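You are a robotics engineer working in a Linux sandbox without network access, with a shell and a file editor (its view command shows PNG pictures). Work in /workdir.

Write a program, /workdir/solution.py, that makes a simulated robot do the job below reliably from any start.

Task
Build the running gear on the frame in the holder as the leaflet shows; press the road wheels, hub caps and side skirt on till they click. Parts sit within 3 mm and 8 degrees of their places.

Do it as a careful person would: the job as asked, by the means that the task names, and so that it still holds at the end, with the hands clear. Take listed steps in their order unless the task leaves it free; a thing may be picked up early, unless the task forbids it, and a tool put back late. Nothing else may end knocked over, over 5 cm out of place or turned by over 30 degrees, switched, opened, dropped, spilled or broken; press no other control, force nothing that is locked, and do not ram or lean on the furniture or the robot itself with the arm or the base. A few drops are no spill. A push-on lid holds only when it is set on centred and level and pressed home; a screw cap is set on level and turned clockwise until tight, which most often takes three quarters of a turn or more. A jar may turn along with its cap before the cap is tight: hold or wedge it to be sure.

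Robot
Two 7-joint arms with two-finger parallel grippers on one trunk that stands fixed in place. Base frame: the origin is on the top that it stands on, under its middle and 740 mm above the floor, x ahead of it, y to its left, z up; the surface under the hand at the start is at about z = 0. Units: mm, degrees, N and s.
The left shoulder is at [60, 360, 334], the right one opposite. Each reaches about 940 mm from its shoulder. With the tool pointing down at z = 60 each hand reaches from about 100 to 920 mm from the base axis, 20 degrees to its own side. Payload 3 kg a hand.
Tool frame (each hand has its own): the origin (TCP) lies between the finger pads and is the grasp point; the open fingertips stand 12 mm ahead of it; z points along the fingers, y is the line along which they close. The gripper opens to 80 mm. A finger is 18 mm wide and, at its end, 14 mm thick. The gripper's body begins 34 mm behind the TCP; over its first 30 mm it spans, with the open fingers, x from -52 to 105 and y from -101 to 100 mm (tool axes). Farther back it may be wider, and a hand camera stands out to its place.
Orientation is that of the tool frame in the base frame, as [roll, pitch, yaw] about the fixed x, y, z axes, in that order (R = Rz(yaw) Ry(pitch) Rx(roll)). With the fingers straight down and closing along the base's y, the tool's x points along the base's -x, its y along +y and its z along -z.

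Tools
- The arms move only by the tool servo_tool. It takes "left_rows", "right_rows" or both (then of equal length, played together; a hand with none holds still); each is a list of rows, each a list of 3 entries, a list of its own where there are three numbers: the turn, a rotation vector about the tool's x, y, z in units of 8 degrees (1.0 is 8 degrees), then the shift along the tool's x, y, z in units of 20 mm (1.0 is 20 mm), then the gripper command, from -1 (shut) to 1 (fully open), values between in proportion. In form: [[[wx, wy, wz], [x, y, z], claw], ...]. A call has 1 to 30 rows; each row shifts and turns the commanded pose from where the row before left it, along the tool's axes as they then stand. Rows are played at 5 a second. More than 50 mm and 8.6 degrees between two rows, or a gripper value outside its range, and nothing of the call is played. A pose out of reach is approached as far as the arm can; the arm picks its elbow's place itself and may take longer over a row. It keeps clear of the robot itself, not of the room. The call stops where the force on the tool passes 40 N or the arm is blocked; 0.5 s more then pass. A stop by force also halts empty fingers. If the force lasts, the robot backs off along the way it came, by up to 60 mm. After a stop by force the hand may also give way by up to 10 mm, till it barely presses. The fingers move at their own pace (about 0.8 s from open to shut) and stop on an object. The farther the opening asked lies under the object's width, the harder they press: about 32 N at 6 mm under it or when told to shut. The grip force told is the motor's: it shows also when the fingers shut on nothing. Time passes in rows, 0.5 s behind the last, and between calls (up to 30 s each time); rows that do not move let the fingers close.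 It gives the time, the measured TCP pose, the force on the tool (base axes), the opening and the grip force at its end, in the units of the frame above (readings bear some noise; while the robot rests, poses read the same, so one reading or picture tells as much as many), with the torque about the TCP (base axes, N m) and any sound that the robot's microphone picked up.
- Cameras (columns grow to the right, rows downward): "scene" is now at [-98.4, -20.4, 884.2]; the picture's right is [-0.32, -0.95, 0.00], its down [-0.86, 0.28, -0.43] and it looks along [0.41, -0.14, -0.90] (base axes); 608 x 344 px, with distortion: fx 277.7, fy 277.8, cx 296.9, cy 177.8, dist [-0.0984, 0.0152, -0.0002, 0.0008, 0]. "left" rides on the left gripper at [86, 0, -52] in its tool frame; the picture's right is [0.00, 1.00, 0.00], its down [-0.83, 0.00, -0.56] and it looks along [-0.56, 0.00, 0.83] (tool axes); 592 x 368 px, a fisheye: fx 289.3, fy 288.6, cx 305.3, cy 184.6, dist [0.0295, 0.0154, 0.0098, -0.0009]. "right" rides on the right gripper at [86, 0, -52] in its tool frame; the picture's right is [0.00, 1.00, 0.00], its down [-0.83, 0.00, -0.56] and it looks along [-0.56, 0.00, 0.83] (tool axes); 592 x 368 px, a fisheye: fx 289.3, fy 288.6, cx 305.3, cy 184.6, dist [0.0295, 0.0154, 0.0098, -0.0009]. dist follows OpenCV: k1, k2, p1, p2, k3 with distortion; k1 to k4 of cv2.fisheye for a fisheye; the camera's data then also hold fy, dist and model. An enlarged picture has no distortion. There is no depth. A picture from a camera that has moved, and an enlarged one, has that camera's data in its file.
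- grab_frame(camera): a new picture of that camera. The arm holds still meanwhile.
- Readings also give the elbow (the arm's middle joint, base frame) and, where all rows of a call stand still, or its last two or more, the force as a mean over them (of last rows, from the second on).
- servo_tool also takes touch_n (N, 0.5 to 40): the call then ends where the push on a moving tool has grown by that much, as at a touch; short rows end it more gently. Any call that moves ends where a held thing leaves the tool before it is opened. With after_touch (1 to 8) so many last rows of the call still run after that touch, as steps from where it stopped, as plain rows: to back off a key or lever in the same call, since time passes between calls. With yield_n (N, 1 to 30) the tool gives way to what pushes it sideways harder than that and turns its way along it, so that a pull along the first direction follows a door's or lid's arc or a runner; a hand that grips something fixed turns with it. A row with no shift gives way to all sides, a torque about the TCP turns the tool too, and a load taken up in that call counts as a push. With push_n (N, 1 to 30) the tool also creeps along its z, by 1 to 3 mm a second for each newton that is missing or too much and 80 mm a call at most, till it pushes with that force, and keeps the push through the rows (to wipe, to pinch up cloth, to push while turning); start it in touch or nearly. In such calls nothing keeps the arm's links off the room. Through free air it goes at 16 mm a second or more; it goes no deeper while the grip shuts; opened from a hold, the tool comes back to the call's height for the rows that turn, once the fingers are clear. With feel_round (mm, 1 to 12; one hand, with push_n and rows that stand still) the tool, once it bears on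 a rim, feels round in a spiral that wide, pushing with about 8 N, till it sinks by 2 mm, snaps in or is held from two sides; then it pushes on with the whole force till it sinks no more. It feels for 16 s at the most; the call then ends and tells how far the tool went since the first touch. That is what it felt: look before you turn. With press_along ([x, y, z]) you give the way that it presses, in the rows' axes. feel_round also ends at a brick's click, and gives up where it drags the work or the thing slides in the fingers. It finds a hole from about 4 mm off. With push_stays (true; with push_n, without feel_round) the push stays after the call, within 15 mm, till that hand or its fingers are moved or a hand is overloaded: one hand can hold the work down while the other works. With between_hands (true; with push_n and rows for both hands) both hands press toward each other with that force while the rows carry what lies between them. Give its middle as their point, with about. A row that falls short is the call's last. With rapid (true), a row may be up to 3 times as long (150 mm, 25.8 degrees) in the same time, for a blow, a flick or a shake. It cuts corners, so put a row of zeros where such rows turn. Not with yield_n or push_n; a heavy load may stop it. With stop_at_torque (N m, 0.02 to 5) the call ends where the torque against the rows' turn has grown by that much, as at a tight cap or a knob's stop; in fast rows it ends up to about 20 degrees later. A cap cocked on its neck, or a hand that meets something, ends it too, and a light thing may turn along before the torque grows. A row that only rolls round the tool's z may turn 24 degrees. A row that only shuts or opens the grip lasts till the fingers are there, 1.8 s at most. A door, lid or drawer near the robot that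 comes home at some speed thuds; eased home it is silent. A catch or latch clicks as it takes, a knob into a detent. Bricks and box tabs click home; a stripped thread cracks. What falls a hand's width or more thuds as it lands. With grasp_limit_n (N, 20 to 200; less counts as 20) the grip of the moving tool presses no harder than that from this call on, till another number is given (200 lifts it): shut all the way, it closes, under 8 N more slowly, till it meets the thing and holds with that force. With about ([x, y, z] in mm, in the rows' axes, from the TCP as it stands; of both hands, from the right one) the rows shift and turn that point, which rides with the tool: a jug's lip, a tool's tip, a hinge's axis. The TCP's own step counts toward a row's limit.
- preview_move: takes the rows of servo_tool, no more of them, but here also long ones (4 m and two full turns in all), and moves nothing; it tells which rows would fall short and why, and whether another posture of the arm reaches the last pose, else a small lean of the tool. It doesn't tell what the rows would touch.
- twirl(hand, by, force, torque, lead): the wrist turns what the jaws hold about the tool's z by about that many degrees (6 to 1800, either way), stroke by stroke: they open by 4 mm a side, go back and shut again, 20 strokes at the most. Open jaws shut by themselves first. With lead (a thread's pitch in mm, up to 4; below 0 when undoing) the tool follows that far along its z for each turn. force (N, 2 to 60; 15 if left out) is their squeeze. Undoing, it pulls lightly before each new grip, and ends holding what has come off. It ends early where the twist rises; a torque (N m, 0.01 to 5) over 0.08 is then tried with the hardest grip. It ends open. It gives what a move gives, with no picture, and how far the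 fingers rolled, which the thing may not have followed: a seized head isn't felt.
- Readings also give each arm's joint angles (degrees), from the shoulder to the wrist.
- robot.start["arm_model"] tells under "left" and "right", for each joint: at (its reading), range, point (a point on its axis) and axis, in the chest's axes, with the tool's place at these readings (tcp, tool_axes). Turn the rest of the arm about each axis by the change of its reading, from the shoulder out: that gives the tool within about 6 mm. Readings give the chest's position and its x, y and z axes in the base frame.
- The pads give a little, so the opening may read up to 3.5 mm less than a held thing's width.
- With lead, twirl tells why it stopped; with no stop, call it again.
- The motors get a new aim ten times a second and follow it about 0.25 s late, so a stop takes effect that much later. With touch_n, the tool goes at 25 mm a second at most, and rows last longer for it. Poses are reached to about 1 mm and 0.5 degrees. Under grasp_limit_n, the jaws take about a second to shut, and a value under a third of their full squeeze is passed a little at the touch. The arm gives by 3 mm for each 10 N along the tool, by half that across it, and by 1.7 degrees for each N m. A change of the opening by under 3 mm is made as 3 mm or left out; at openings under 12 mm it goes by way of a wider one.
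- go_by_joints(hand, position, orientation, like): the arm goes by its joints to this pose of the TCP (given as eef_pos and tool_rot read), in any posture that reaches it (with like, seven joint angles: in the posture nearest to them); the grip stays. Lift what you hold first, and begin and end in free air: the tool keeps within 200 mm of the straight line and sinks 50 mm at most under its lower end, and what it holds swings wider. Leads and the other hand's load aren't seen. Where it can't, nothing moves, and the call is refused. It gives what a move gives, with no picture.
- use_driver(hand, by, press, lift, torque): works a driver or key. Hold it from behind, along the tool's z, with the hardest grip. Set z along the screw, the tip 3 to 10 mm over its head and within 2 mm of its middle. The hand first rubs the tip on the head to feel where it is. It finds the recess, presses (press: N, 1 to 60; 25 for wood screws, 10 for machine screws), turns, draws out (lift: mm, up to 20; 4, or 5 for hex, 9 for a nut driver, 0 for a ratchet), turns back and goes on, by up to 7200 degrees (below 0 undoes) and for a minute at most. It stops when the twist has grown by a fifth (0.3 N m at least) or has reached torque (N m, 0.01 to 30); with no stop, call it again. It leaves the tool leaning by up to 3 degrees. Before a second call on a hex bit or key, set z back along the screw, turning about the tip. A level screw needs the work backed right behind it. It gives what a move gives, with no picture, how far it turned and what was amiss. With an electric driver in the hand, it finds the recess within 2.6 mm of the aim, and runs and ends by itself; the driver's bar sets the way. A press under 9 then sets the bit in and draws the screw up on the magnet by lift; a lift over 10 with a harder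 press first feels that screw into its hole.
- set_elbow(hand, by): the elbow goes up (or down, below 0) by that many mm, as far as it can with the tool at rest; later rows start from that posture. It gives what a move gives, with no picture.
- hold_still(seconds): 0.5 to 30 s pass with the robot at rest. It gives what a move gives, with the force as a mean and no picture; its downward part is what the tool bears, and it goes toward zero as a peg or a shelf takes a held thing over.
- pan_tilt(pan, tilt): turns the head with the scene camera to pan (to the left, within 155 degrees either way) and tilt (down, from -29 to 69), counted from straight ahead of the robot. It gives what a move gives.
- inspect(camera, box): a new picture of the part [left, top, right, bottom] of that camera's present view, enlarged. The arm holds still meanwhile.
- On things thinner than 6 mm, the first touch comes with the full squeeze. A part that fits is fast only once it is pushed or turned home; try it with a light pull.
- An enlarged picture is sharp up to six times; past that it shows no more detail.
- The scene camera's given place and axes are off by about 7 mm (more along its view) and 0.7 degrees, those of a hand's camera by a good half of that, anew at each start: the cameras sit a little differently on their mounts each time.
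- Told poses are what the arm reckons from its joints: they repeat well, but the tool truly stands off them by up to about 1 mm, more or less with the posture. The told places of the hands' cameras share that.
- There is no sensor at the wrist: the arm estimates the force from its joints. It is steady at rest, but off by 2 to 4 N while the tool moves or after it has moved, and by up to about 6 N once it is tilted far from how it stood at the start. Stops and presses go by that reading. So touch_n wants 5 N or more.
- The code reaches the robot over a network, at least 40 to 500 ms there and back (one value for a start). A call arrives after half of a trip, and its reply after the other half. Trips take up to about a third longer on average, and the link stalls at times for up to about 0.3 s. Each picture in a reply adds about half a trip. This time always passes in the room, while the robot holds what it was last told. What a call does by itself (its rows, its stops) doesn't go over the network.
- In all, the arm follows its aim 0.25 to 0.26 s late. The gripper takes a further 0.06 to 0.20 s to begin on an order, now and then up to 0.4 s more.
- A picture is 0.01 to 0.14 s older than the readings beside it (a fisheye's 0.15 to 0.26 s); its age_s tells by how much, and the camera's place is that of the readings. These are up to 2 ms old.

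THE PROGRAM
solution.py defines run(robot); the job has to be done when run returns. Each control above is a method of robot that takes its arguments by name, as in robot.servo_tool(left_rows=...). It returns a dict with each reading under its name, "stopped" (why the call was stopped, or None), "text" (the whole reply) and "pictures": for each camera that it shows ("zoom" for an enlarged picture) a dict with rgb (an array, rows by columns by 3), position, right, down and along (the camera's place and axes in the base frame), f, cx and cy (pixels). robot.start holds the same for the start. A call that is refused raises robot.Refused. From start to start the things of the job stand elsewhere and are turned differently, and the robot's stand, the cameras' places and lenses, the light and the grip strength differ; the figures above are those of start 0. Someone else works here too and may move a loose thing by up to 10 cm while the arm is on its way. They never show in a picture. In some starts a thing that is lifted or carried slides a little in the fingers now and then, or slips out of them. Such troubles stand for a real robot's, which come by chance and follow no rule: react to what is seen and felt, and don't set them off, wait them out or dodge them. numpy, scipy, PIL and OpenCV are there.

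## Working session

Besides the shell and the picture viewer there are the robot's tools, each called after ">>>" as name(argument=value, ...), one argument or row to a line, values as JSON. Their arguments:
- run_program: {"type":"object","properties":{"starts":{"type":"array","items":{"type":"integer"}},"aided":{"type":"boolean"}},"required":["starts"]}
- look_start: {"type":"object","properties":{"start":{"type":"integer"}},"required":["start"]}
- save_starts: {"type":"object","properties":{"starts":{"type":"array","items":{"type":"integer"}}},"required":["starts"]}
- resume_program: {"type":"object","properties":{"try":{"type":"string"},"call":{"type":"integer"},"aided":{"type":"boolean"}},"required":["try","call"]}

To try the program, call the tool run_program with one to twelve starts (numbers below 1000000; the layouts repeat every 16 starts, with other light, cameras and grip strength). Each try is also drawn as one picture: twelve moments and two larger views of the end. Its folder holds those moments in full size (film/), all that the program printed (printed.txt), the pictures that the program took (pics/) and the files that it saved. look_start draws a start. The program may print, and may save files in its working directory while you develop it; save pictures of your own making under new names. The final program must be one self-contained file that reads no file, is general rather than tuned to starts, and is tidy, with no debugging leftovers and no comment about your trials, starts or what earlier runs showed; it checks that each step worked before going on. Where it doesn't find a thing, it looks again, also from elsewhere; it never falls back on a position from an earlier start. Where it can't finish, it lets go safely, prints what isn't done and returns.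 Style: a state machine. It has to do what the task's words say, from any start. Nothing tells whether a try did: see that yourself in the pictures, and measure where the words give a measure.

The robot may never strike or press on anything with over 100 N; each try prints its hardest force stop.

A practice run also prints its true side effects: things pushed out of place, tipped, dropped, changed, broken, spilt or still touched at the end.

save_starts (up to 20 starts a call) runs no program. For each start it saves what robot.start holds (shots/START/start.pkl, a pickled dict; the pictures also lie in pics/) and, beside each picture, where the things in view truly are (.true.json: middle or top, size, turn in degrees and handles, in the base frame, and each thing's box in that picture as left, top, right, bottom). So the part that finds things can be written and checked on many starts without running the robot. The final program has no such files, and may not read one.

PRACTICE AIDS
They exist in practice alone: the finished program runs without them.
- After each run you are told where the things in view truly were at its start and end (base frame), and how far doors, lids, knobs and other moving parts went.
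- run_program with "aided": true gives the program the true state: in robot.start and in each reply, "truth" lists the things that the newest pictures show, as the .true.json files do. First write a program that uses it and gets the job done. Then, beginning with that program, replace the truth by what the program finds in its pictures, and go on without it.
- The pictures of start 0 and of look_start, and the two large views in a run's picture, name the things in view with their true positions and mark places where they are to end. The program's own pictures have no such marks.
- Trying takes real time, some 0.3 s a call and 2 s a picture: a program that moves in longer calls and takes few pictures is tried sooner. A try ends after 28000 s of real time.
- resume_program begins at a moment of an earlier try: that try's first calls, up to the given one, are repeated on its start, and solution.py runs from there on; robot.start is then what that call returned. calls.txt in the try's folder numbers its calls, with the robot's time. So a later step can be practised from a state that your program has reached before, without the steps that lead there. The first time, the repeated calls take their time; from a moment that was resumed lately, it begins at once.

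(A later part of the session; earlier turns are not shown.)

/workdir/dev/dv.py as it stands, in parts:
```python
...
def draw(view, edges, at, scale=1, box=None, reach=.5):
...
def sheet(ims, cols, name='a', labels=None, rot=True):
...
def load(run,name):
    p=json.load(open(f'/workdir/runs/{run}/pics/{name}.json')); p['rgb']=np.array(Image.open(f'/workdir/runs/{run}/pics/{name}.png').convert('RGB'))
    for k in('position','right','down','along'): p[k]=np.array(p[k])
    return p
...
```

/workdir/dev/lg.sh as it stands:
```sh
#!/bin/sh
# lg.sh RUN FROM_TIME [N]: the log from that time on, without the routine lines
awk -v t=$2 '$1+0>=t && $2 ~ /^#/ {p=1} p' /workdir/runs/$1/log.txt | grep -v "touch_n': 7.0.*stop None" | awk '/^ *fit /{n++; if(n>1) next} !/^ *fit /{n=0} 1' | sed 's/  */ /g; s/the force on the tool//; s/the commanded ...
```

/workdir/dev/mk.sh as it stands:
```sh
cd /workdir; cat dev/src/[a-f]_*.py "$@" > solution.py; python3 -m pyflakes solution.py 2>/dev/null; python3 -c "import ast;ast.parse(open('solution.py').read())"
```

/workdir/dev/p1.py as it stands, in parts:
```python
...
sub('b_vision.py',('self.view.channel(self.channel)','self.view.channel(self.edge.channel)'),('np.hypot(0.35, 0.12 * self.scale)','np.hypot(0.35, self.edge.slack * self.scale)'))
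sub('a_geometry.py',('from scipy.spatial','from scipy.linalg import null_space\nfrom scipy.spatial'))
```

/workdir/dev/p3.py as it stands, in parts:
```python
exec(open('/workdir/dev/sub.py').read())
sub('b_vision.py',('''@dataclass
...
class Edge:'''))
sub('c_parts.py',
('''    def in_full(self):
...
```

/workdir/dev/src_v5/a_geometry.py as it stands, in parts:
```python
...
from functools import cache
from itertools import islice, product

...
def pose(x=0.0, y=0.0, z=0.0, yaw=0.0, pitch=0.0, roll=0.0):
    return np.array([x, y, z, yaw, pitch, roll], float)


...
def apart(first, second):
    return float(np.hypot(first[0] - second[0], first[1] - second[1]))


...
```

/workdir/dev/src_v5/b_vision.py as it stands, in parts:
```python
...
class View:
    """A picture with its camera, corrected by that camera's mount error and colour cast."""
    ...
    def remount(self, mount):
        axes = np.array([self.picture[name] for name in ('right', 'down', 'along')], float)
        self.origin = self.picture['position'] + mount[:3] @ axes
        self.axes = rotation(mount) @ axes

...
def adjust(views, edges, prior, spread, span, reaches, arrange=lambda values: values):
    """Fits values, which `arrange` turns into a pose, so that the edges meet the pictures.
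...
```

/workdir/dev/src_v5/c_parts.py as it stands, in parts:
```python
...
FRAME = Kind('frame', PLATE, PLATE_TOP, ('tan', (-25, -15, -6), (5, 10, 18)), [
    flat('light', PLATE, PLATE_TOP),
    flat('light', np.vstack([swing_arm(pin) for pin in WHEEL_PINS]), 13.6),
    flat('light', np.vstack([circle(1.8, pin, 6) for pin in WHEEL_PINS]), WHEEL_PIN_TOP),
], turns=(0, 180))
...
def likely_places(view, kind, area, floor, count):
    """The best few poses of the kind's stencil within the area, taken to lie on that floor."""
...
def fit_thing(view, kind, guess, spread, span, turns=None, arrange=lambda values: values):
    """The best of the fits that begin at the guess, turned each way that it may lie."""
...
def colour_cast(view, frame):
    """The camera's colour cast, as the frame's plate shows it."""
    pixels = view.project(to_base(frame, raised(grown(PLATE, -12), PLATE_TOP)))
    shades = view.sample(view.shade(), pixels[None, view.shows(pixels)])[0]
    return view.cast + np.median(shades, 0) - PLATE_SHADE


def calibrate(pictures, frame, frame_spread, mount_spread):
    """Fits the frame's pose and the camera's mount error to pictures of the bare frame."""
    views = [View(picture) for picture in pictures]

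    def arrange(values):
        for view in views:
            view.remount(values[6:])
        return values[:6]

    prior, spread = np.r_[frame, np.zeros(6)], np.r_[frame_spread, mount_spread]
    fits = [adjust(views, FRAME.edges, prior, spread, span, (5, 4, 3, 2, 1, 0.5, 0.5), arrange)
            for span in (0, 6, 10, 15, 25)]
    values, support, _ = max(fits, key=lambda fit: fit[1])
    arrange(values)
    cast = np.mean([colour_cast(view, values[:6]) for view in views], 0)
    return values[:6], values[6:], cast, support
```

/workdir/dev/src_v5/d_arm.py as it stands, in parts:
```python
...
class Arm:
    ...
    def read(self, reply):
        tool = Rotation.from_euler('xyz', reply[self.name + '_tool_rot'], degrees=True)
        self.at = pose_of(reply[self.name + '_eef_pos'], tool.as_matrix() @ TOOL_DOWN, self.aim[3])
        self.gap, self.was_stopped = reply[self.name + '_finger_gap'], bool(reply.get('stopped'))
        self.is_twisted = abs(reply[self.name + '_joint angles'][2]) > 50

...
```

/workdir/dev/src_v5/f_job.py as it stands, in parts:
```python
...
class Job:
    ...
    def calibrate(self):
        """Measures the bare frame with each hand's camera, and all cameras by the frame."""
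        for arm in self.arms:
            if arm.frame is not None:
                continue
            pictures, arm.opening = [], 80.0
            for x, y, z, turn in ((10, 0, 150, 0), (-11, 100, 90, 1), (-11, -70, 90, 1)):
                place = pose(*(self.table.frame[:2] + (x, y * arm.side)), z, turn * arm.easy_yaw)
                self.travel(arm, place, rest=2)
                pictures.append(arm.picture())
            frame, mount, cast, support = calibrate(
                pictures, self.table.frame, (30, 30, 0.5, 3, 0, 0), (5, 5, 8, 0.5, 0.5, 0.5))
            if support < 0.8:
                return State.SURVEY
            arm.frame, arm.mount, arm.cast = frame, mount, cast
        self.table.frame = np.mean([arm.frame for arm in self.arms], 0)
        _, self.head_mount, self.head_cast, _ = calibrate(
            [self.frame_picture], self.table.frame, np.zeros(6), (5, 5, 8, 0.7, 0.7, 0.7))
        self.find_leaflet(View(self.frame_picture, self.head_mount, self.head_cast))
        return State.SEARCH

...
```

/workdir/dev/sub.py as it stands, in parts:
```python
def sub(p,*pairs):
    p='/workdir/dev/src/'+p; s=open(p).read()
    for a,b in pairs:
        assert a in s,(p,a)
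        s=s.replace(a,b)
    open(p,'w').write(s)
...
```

View /workdir/pics/a.png

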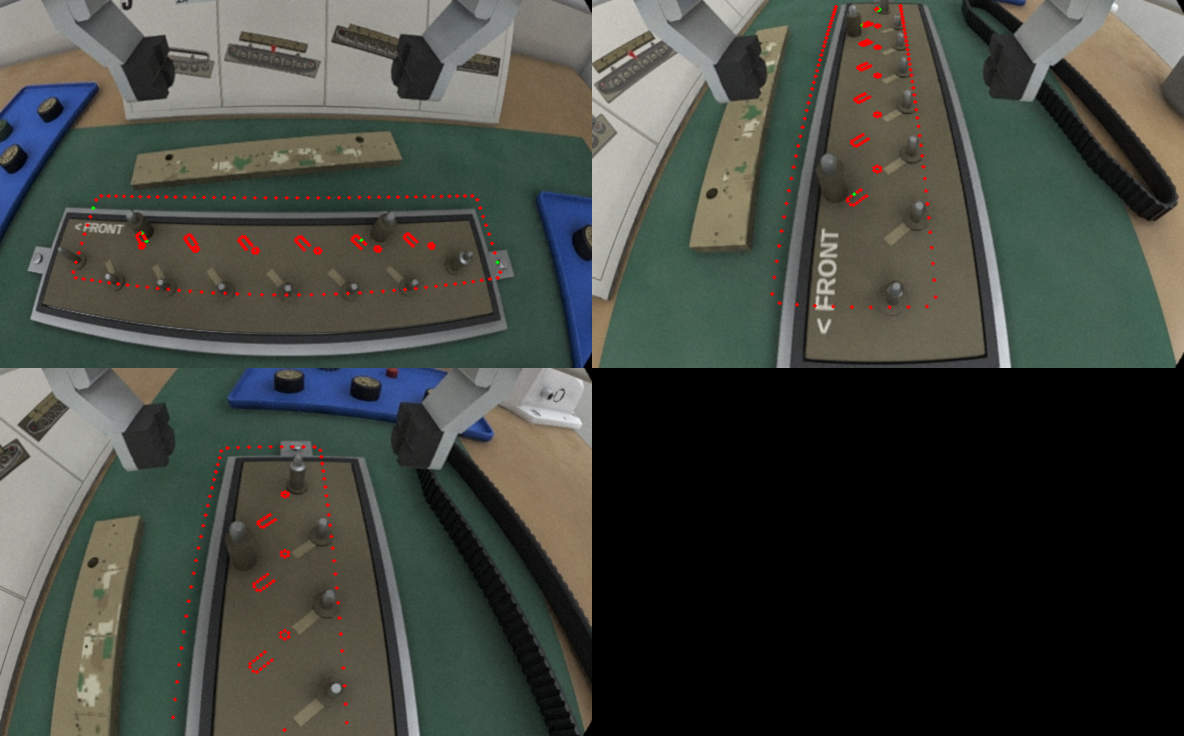

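```bash
cd /workdir/dev; nproc; cat > t63.py <<'E'
exec(open('dv.py').read())
from multiprocessing import Pool
cv2.setNumThreads(1)
FR={0:(380,-110),2:(380,-60),7:(380,40),13:(380,40),15:(380,40),12:(380,90),10:(330,-10),14:(380,40)}
def work(r):
    run=os.path.basename(r); names=sorted(os.path.basename(f)[:-4] for f in glob.glob(r+'/pics/*.png'))
    if '008_zoom' not in names: return None
    lay=int(run.split('start')[1])%16; true=pose(*FR.get(lay,(380,-10)))
    place=likely_places(View(load(run,'007_scene')), FRAME, (150, 700, -500, 500), 0, 3)[0]
    fr,sup,_=fit_thing(View(load(run,'008_zoom')), FRAME, place, (30, 30, 15, 5, 0, 0), 12)
    out=dict(run=run,true=true,head=fr,sup=sup)
    for side in('left','right'):
        ns=[n for n in names if side in n][1:4]
        out[side]=ns
        v,m,c,s=calibrate([load(run,n) for n in ns],true,(30,30,.5,3,0,0),(5,5,8,.5,.5,.5))
        out[side+'_fit']=(v,m,s)
    return out
seen={}
for r in sorted(glob.glob('/workdir/runs/0[234]*')):
    if os.path.exists(r+'/pics/008_zoom.png') and int(r.split('/')[-1][:3])>=24: seen[r.split('start')[1]]=r
with Pool(4) as P: O=[o for o in P.map(work,list(seen.values())) if o]
pickle.dump(O,open('/tmp/cal_all.pkl','wb'))
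E=np.array([(o['head']-o['true'])[:4] for o in O]); print(len(O),'head err sd',E.std(0),'max',np.abs(E).max(0), np.sort(np.hypot(E[:,0],E[:,1]))[-8:],'sup',np.sort([o['sup'] for o in O])[:5])
for side in('left','right'):
    M=np.array([o[side+'_fit'][1] for o in O]); S=np.array([o[side+'_fit'][2] for o in O]); F=np.array([(o[side+'_fit'][0]-o['true'])[:4] for o in O])
    print(side,'mount sd',M.std(0),'max',np.abs(M).max(0),'frame max',np.abs(F).max(0),'sup',np.sort(S)[:10],[O[i]['run'] for i in np.argsort(S)[:3]])
E
time python3 t63.py
```

```text
2
57 head err sd [24.58 46.36  8.57  0.42] max [178.43 340.27  19.2    1.21] [ 16.01  19.26  21.06  26.63  43.44  49.09  54.36 384.21] sup [0.16 0.95 0.95 0.95 0.95]
left mount sd [2.23 1.93 4.91 0.26 0.21 0.24] max [5.45 5.16 9.18 0.78 0.51 0.5 ] frame max [ 1.27 10.74  0.04  0.22] sup [0.77 0.78 0.78 0.87 0.91 0.91 0.92 0.92 0.92 0.92] ['041_start1614', '036_start62', '037_start78']
right mount sd [2.31 2.24 4.74 0.26 0.21 0.23] max [ 4.84  8.42 10.51  0.77  0.47  0.65] frame max [ 2.27 11.04  0.05  0.2 ] sup [0.74 0.76 0.77 0.91 0.91 0.92 0.92 0.92 0.92 0.92] ['037_start78', '041_start1614', '036_start62']
real	1m38.958s
user	3m9.981s
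sys	0m2.251s
```

```bash
cd /workdir/dev; python3 - <<'E'
import json,glob
for s in (14,):
    for f in glob.glob(f'/workdir/shots/{s}/pics/*scene.true.json'):
        print([t['centre'] for t in json.load(open(f))['things'] if 'frame' in t['name']])
E
cat > t64.py <<'E'
exec(open('dv.py').read())
from multiprocessing import Pool
cv2.setNumThreads(1)
O=pickle.load(open('/tmp/cal_all.pkl','rb'))
for o in O:
    if int(o['run'].split('start')[1])%16==14: o['true']=pose(380,90)
SP=(0,6,10,15,25,35,45,60)
def work(a):
    i,o=a; rng=np.random.default_rng(i); res=[]
    for side in('left','right','head'):
        pics=[load(o['run'],n) for n in (o[side] if side!='head' else ['008_zoom'])]
        views=[View(p) for p in pics]
        def arrange(values):
            for view in views: view.remount(values[6:])
            return values[:6]
        ang=rng.uniform(0,6.3); d=rng.uniform(20,42)
        off=pose(d*np.cos(ang),d*np.sin(ang),0,rng.normal()*.6)
        if side=='head':
            if o['sup']<.5: continue
            # shift the told camera so that the whole error is `off`
            pics[0]['position']=pics[0]['position']+(off-(o['head']-o['true']))[:3]*(1,1,0)
            prior,spread=np.r_[o['true'],np.zeros(6)],np.r_[np.zeros(6),(5,5,8,.7,.7,.7)]
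        else: prior,spread=np.r_[o['true']+off,np.zeros(6)],np.r_[(30,30,.5,3,0,0),(5,5,8,.5,.5,.5)]
        fits=[]
        for span in SP:
            v,s,iv=adjust(views, FRAME.edges, prior, spread, span, (5, 4, 3, 2, 1, 0.5, 0.5), arrange)
            err=apart(v,o['true'])
            if side=='head':
                at,_,_=fit_thing(views[0],FRAME,o['true'],(30,30,0,3,0,0),0,[0]); err=0 if s>.85 else 99
            fits.append((span,float(s),err,float(np.sum((v[6:]/spread[6:])**2))))
        res.append((o['run'],side,d,fits))
    return res
with Pool(2) as P: R=sum(P.map(work,list(enumerate(O))),[])
pickle.dump(R,open('/tmp/cal_R.pkl','wb'))
for sides in (('left','right'),('head',)):
  Q=[r for r in R if r[1] in sides]
  for n in range(5,9):
    bad=[(r[0],r[1],round(r[2])) for r in Q if max(r[3][:n],key=lambda f:f[1]-f[3]/100)[2]>3]
    print(sides,SP[:n],len(bad),'of',len(Q),bad[:4])
  good=[f for r in Q for f in r[3] if f[2]<3]; wrong=[f for r in Q for f in r[3] if f[2]>=3]
  print(' best true worth',np.sort([max([f[1]-f[3]/100 for f in r[3] if f[2]<3],default=9) for r in Q])[:6],'wrong',np.sort([f[1]-f[3]/100 for f in wrong])[-6:],np.sort([f[1] for f in wrong])[-4:])
E
time python3 t64.py
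```

```text
[[380.0, -10.0, 25.0]]
('left', 'right') (0, 6, 10, 15, 25) 78 of 114 [('027_start33', 'right', 38), ('027_start36', 'left', 41), ('024_start37', 'right', 33), ('033_start48', 'left', 31)]
('left', 'right') (0, 6, 10, 15, 25, 35) 35 of 114 [('027_start36', 'left', 41), ('033_start48', 'right', 33), ('031_start53', 'left', 42), ('031_start53', 'right', 39)]
('left', 'right') (0, 6, 10, 15, 25, 35, 45) 19 of 114 [('033_start48', 'right', 33), ('031_start53', 'right', 39), ('036_start58', 'left', 41), ('027_start35', 'left', 38)]
('left', 'right') (0, 6, 10, 15, 25, 35, 45, 60) 18 of 114 [('033_start48', 'right', 33), ('031_start53', 'right', 39), ('036_start58', 'left', 41), ('027_start35', 'left', 38)]
 best true worth [0.19 0.6  0.86 0.89 0.89 0.89] wrong [0.78 0.78 0.79 0.79 0.79 0.79] [0.87 0.87 0.88 0.88]
('head',) (0, 6, 10, 15, 25) 25 of 56 [('027_start33', 'head', 36), ('034_start51', 'head', 38), ('036_start55', 'head', 40), ('034_start56', 'head', 39)]
('head',) (0, 6, 10, 15, 25, 35) 6 of 56 [('039_start1602', 'head', 40), ('039_start1603', 'head', 39), ('039_start1610', 'head', 33), ('047_start1613', 'head', 37)]
('head',) (0, 6, 10, 15, 25, 35, 45) 0 of 56 []
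('head',) (0, 6, 10, 15, 25, 35, 45, 60) 0 of 56 []
 best true worth [0.76 0.78 0.78 0.79 0.79 0.8 ] wrong [0.74 0.74 0.76 0.76 0.76 0.76] [0.77 0.77 0.78 0.78]
real	2m11.682s
user	3m46.952s
sys	0m0.937s
```

```bash
cd /workdir/dev; cat > t65.py <<'E'
exec(open('dv.py').read())
from multiprocessing import Pool
cv2.setNumThreads(1)
O=pickle.load(open('/tmp/cal_all.pkl','rb'))
for o in O:
    if int(o['run'].split('start')[1])%16==14: o['true']=pose(380,-10)
def work(a):
    i,o=a; rng=np.random.default_rng(i); res=[]
    for side in('left','right'):
        pics=[load(o['run'],n) for n in o[side]]
        views=[View(p) for p in pics]
        def arrange(values):
            for view in views: view.remount(values[6:])
            return values[:6]
        ang=rng.uniform(0,6.3); d=rng.uniform(15,42)
        off=pose(d*np.cos(ang),d*np.sin(ang),0,rng.normal()*.6)
        spread=np.r_[(30,30,.5,3,0,0),(5,5,8,.5,.5,.5)]
        fits=[]
        for dx,dy,span in product((0,-24,24),(0,-24,24),(12,20)):
            v,s,iv=adjust(views, FRAME.edges, np.r_[o['true']+off+pose(dx,dy),np.zeros(6)], spread, span, (5, 4, 3, 2, 1, 0.5, 0.5), arrange)
            fits.append((span,float(s),apart(v,o['true']),float(np.sum((v[6:]/spread[6:])**2))))
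        res.append((o['run'],side,d,fits))
    return res
with Pool(2) as P: R=sum(P.map(work,list(enumerate(O))),[])
pickle.dump(R,open('/tmp/cal_R2.pkl','wb'))
for spans in ((12,),(20,),(12,20)):
    bad=[(r[0],r[1],round(r[2])) for r in R if max([f for f in r[3] if f[0] in spans],key=lambda f:f[1]-f[3]/100)[2]>3]
    print(spans,len(bad),'of',len(R),bad[:4])
wrong=[f for r in R for f in r[3] if f[2]>=3]
print(' best true worth',np.sort([max([f[1]-f[3]/100 for f in r[3] if f[2]<3],default=9) for r in R])[:6],'wrong',np.sort([f[1]-f[3]/100 for f in wrong])[-6:],np.sort([f[1] for f in wrong])[-4:])
print('hits',np.bincount([sum(f[2]<3 and f[1]>.8 for f in r[3]) for r in R]))
E
time python3 t65.py
```

```text
(12,) 9 of 114 [('027_start36', 'left', 41), ('031_start53', 'right', 38), ('036_start58', 'left', 41), ('035_start64', 'left', 40)]
(20,) 2 of 114 [('048_start4801', 'right', 33), ('048_start4807', 'right', 28)]
(12, 20) 2 of 114 [('048_start4801', 'right', 33), ('048_start4807', 'right', 28)]
 best true worth [0.86 0.88 0.89 0.89 0.89 0.9 ] wrong [0.79 0.79 0.79 0.79 0.79 0.79] [0.86 0.86 0.87 0.88]
hits [ 2  1 32 49 11 10  7  0  2]
real	4m45.216s
user	8m58.946s
sys	0m1.154s
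```

```bash
cd /workdir/dev; cat > t66.py <<'E'
exec(open('dv.py').read())
R=pickle.load(open('/tmp/cal_R2.pkl','rb')); O={o['run']:o for o in pickle.load(open('/tmp/cal_all.pkl','rb'))}
for r in R:
    if r[0] in('048_start4801','048_start4807') and r[1]=='right':
        o=O[r[0]]; print(r[0],o['right'],o['right_fit'],o['head']); print(np.array(sorted(r[3],key=lambda f:-f[1]+f[3]/100)[:5]))
ims=[]
for run in ('048_start4801','048_start4807'):
    o=O[run]
    for n in o['right']: ims.append(draw(View(load(run,n),o['right_fit'][1]),FRAME.edges,o['right_fit'][0],0.8))
sheet(ims,3)
E
python3 t66.py
```

```text
048_start4801 ['024_right', '030_right', '032_right'] (array([379.8 , -11.07,  -0.02,  -0.15,   0.  ,   0.  ]), array([ 4.37, -1.36, -7.66,  0.23, -0.4 ,  0.35]), np.float32(0.9342276)) [378.91 -10.39  -3.64  -0.27   0.     0.  ]
[[12.    0.61 11.78  3.4 ]
 [20.    0.57  9.66  4.95]
 [12.    0.57  9.66  4.96]
 [20.    0.3  15.09  4.3 ]
 [20.    0.29 14.18  4.44]]
048_start4807 ['062_right', '065_right', '070_right'] (array([381.14,  39.81,  -0.03,  -0.12,   0.  ,   0.  ]), array([-0.41,  2.21, -6.91, -0.03,  0.08,  0.34]), np.float32(0.9242595)) [399.37  21.72  -4.03   0.1    0.     0.  ]
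[[12.    0.56  7.75  4.08]
 [20.    0.53  7.82  3.36]
 [20.    0.52  7.8   3.4 ]
 [12.    0.49 49.33  6.6 ]
 [20.    0.43 39.99  4.35]]
```

View /workdir/pics/a.png

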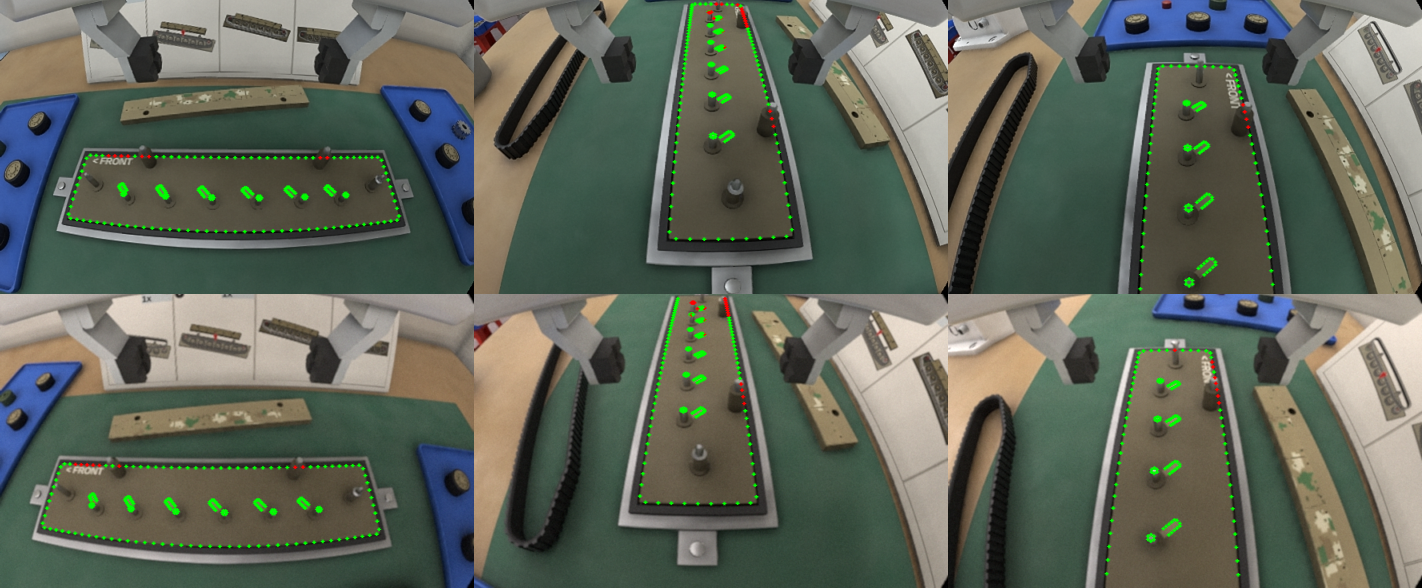

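```bash
cd /workdir/dev; cat > /tmp/e2.py <<'E'
exec(open('/workdir/dev/sub.py').read())
s=open('/workdir/dev/src/c_parts.py').read()
old=s[s.index('def calibrate('):]
new='''def calibrate(pictures, frame, frame_spread, mount_spread, spans):
    """Fits the frame's pose and the camera's mount error to pictures of the bare frame.

    The pins repeat, so that a fit may lock on one pitch away; it then needs an unlikely mount.
    """
    views, spread = [View(picture) for picture in pictures], np.r_[frame_spread, mount_spread]

    def arrange(values):
        for view in views:
            view.remount(values[6:])
        return values[:6]

    def fit(x, y, depth, span):
        start = np.r_[frame + pose(x, y), pose(z=depth)]
        values, support, _ = adjust(
            views, FRAME.edges, start, spread, span, (5, 4, 3, 2, 1, 0.5, 0.5), arrange)
        return values, support - np.square(values[6:] / mount_spread).sum() / 100

    shifts = {share * frame_spread[0] for share in (0, -0.8, 0.8)}
    values, worth = max(starmap(fit, product(shifts, shifts, (0, -6, 6), spans)), key=lambda fit: fit[1])
    arrange(values)
    cast = np.mean([colour_cast(view, values[:6]) for view in views], 0)
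    return values[:6], values[6:], cast, worth
'''
sub('c_parts.py',(old,new))
sub('f_job.py',
('''            frame, mount, cast, support = calibrate(
                pictures, self.table.frame, (30, 30, 0.5, 3, 0, 0), (5, 5, 8, 0.5, 0.5, 0.5))
            if support < 0.8:''','''            frame, mount, cast, worth = calibrate(
                pictures, self.table.frame, (30, 30, 0.5, 3, 0, 0), (5, 5, 8, 0.5, 0.5, 0.5), [8, 20])
            if worth < 0.8:'''),
("np.zeros(6), (5, 5, 8, 0.7, 0.7, 0.7))","np.zeros(6), (5, 5, 8, 0.7, 0.7, 0.7), [10, 20, 30, 45])"))
sub('a_geometry.py',("islice, product","islice, product, starmap"))
E
python3 /tmp/e2.py; cat > t67.py <<'E'
exec(open('dv.py').read())
from multiprocessing import Pool
cv2.setNumThreads(1)
O=pickle.load(open('/tmp/cal_all.pkl','rb'))
for o in O:
    if int(o['run'].split('start')[1])%16==14: o['true']=pose(380,-10)
def work(a):
    i,o=a; rng=np.random.default_rng(i); res=[]
    for side in('left','right','head'):
        ang=rng.uniform(0,6.3); d=rng.uniform(15,42) if i%2 else rng.uniform(0,30)
        off=pose(d*np.cos(ang),d*np.sin(ang),0,rng.normal()*.6); t0=time.process_time()
        if side=='head':
            if o['sup']<.5: continue
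            p=load(o['run'],'008_zoom'); p['position']=p['position']+(off-(o['head']-o['true']))[:3]*(1,1,0)
            v,m,c,w=calibrate([p],o['true'],np.zeros(6),(5,5,8,.7,.7,.7),[10,20,30,45])
            _,s,_=fit_thing(View(p,m),FRAME,o['true'],(.01,.01,0,.01,0,0),0,[0])
            res.append((o['run'],side,d,0 if s>.85 else 99,w,time.process_time()-t0,0))
        else:
            v,m,c,w=calibrate([load(o['run'],n) for n in o[side]],o['true']+off,(30,30,.5,3,0,0),(5,5,8,.5,.5,.5),[8,20])
            ref=o[side+'_fit']
            res.append((o['run'],side,d,apart(v,o['true']),w,time.process_time()-t0,np.abs(np.r_[(v-ref[0])[:2],(m-ref[1])[:3]]).max() if ref[2]>.85 else 0))
    return res
with Pool(2) as P: R=sum(P.map(work,list(enumerate(O))),[])
for sides in (('left','right'),('head',)):
    Q=[r for r in R if r[1] in sides]
    print(sides,len(Q),'bad',[r[:5] for r in Q if r[3]>3],'worth',np.sort([r[4] for r in Q])[:5],'cpu',np.mean([r[5] for r in Q]),'diff',np.sort([r[6] for r in Q])[[len(Q)//2,-5,-2,-1]])
E
time python3 t67.py
```

```text
Still running in the background as job /tmp/bash_jobs.1000/2e68d2866ee6 (pid 15715).
```

```bash
cat /tmp/bash_jobs.1000/2e68d2866ee6/stdout /tmp/bash_jobs.1000/2e68d2866ee6/stderr
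```

```text
('left', 'right') 114 bad [] worth [0.86 0.89 0.89 0.89 0.89] cpu 13.546078667394736 diff [0.02 0.03 0.03 0.03]
('head',) 56 bad [] worth [0.79 0.79 0.8  0.82 0.83] cpu 0.8255986330714284 diff [0 0 0 0]

real	14m11.812s
user	26m29.167s
sys	0m2.824s
```

```bash
cd /workdir; sh dev/lg.sh 048_start4800 492 10; echo; sh dev/lg.sh 048_start4802 445 16; sh dev/mk.sh dev/dbg.py
```

```text
 497.9 #272-274 approach -> CHOOSE trac[244.5 -63.3 2. 178.3]
 497.9 #274-275 choose -> GRASP track SEAT left part [244.5 -63.3 2. 178.3] start [ 242.8 -119.2 16.5 -271.7 0. 0. ] open 69 room 19.5 end [373.8 -54.3 28.5 -90. 0. 0. ] tilt 0>0
 501.8 #275-276 grasp -> RECOVER at [ 246.1 -119. 52.2 -271.5 0.1 -0.1] gap 69.2 tw 0
 504.7 #276-279 recover -> CHOOSE trac[244.5 -63.2 2. 178.3]
 504.7 #279-280 choose -> GRASP track SEAT left part [244.5 -63.2 2. 178.3] start [ 243.7 -93.2 16.5 -271.7 0. 0. ] open 69 room 19.5 end [373.8 -80.3 28.5 -90. 0. 0. ] tilt 0>0
 513.9 #280-284 grasp -> CARRY at [ 243.7 -93.1 16.5 -271.5 0.2 -0.1] gap 52.5 tw 0 part-seat [-129.8 46.8 -12.1]
 520.8 #284-285 carry -> ALIGN at [253.3 -80.9 83.2 -90.1 0.2 0. ] gap 52.5 tw 0 part-seat [-121.1 -0.9 54.6]
 fit track guess [ 30. 0. -14.5 90. 0. 0. ] -> [30.24, 0.81, -13.6, 90.42, 0.18, 0.0] sup 0.70 inview 0.34
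 531.5 #285-293 align -> INSERT at [374.2 -79.7 57.9 -90.3 0. -0.1] gap 52.5 tw 0 part-seat [ 0.5 0. 30.3]
 #294 {'touch_n': 9} pos [374.6 -80. 28.3] F [0.6 0.4 2.9] gap 52.5 heard None stop None

 453.2 #301-309 align -> INSERT at [372.6 -6.4 57.6 -89.8 -1.2 0.2] gap 52.9 tw 0 part-seat [ 0.4 -0.6 29.3]
 #310 {'touch_n': 9} pos [372.8 -5.5 41.9] F [1.2 2.5 2. ] gap 52.9 heard None stop row 10 (left hand):  changed by as much as was asked; 
 #311 {'push_n': 10, 'feel_round': 3} pos [373.3 -4.8 31.8] F [1.6 2.3 0. ] gap 52.9 heard None stop row 8 (left hand): it sank and bears again, or is held from two sides; 
 460.7 #309-312 insert -> CARRY at [373.3 -3.9 69.4 -89.7 -4.3 -1.6] gap 52.9 tw 0 part-seat [ 0.7 1.2 44. ]
 463.1 #312-313 carry -> ALIGN at [254.6 -3.4 83. -90.1 -0.2 0.1] gap 52.9 tw 0 part-seat [-117.9 2.7 53.8]
 fit track guess [ 53.2 1.5 -15.4 89.9 0. 0. ] -> [54.3, 0.79, -19.84, 89.66, 3.96, 0.0] sup 0.65 inview 0.46
 466.9 #313-316 align -> INSERT at [373. -3.5 60.2 -89.7 -3.9 0.1] gap 52.9 tw 0 part-seat [ 0.2 0.2 30.1]
 #317 {'touch_n': 9} pos [373.5 -4.6 32.6] F [-0.2 0.7 2. ] gap 52.9 heard None stop row 16 (left hand):  changed by as much as was asked; 
 471.0 #316-317 insert -> PRESS at [373.5 -4.6 32.6 -89.8 -4.3 -0.2] gap 52.9 tw 0 part-seat [ 0.5 -1. 2.9]
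 #318 {'push_n': 8} pos [373.7 -4.8 32.7] F [-1.7 2.4 7.3] gap 52.9 heard None stop None
 474.0 #317-319 press -> RELEASE at [373.6 -4.7 32.7 -89.9 -4.2 -0. ] gap 52.9 tw 0 part-seat [ 0.5 -1.1 2.9]
 477.8 #319-322 release -> CHECK at [372.6 -4.1 84.4 -89.9 -4.2 -0. ] gap 60.7 tw 0
 fit track guess [374.5 -59.6 14. 0. 0. 0. ] -> [373.2, -61.16, 13.86, -0.3, 0.0, 0.0] sup 0.43 inview 0.89
 482.1 #322-328 check -> CHOOSE at [399.6 380.6 450. -89.9 0. -0.2] gap 60.7 tw 0
 482.1 #328-329 choose -> APPROACH side skirt SEAT right part [466.2 -62. 2. 7.6] start [469.5 -86.8 15.5 97.6 0. 0. ] open 40 room 3.4 end [400.5 -84.6 46.5 90. 0. 0. ] tilt 0>0
 486.7 #329-331 approach -> CHOOSE side[466.6 -63.1 2. 7.5]
```

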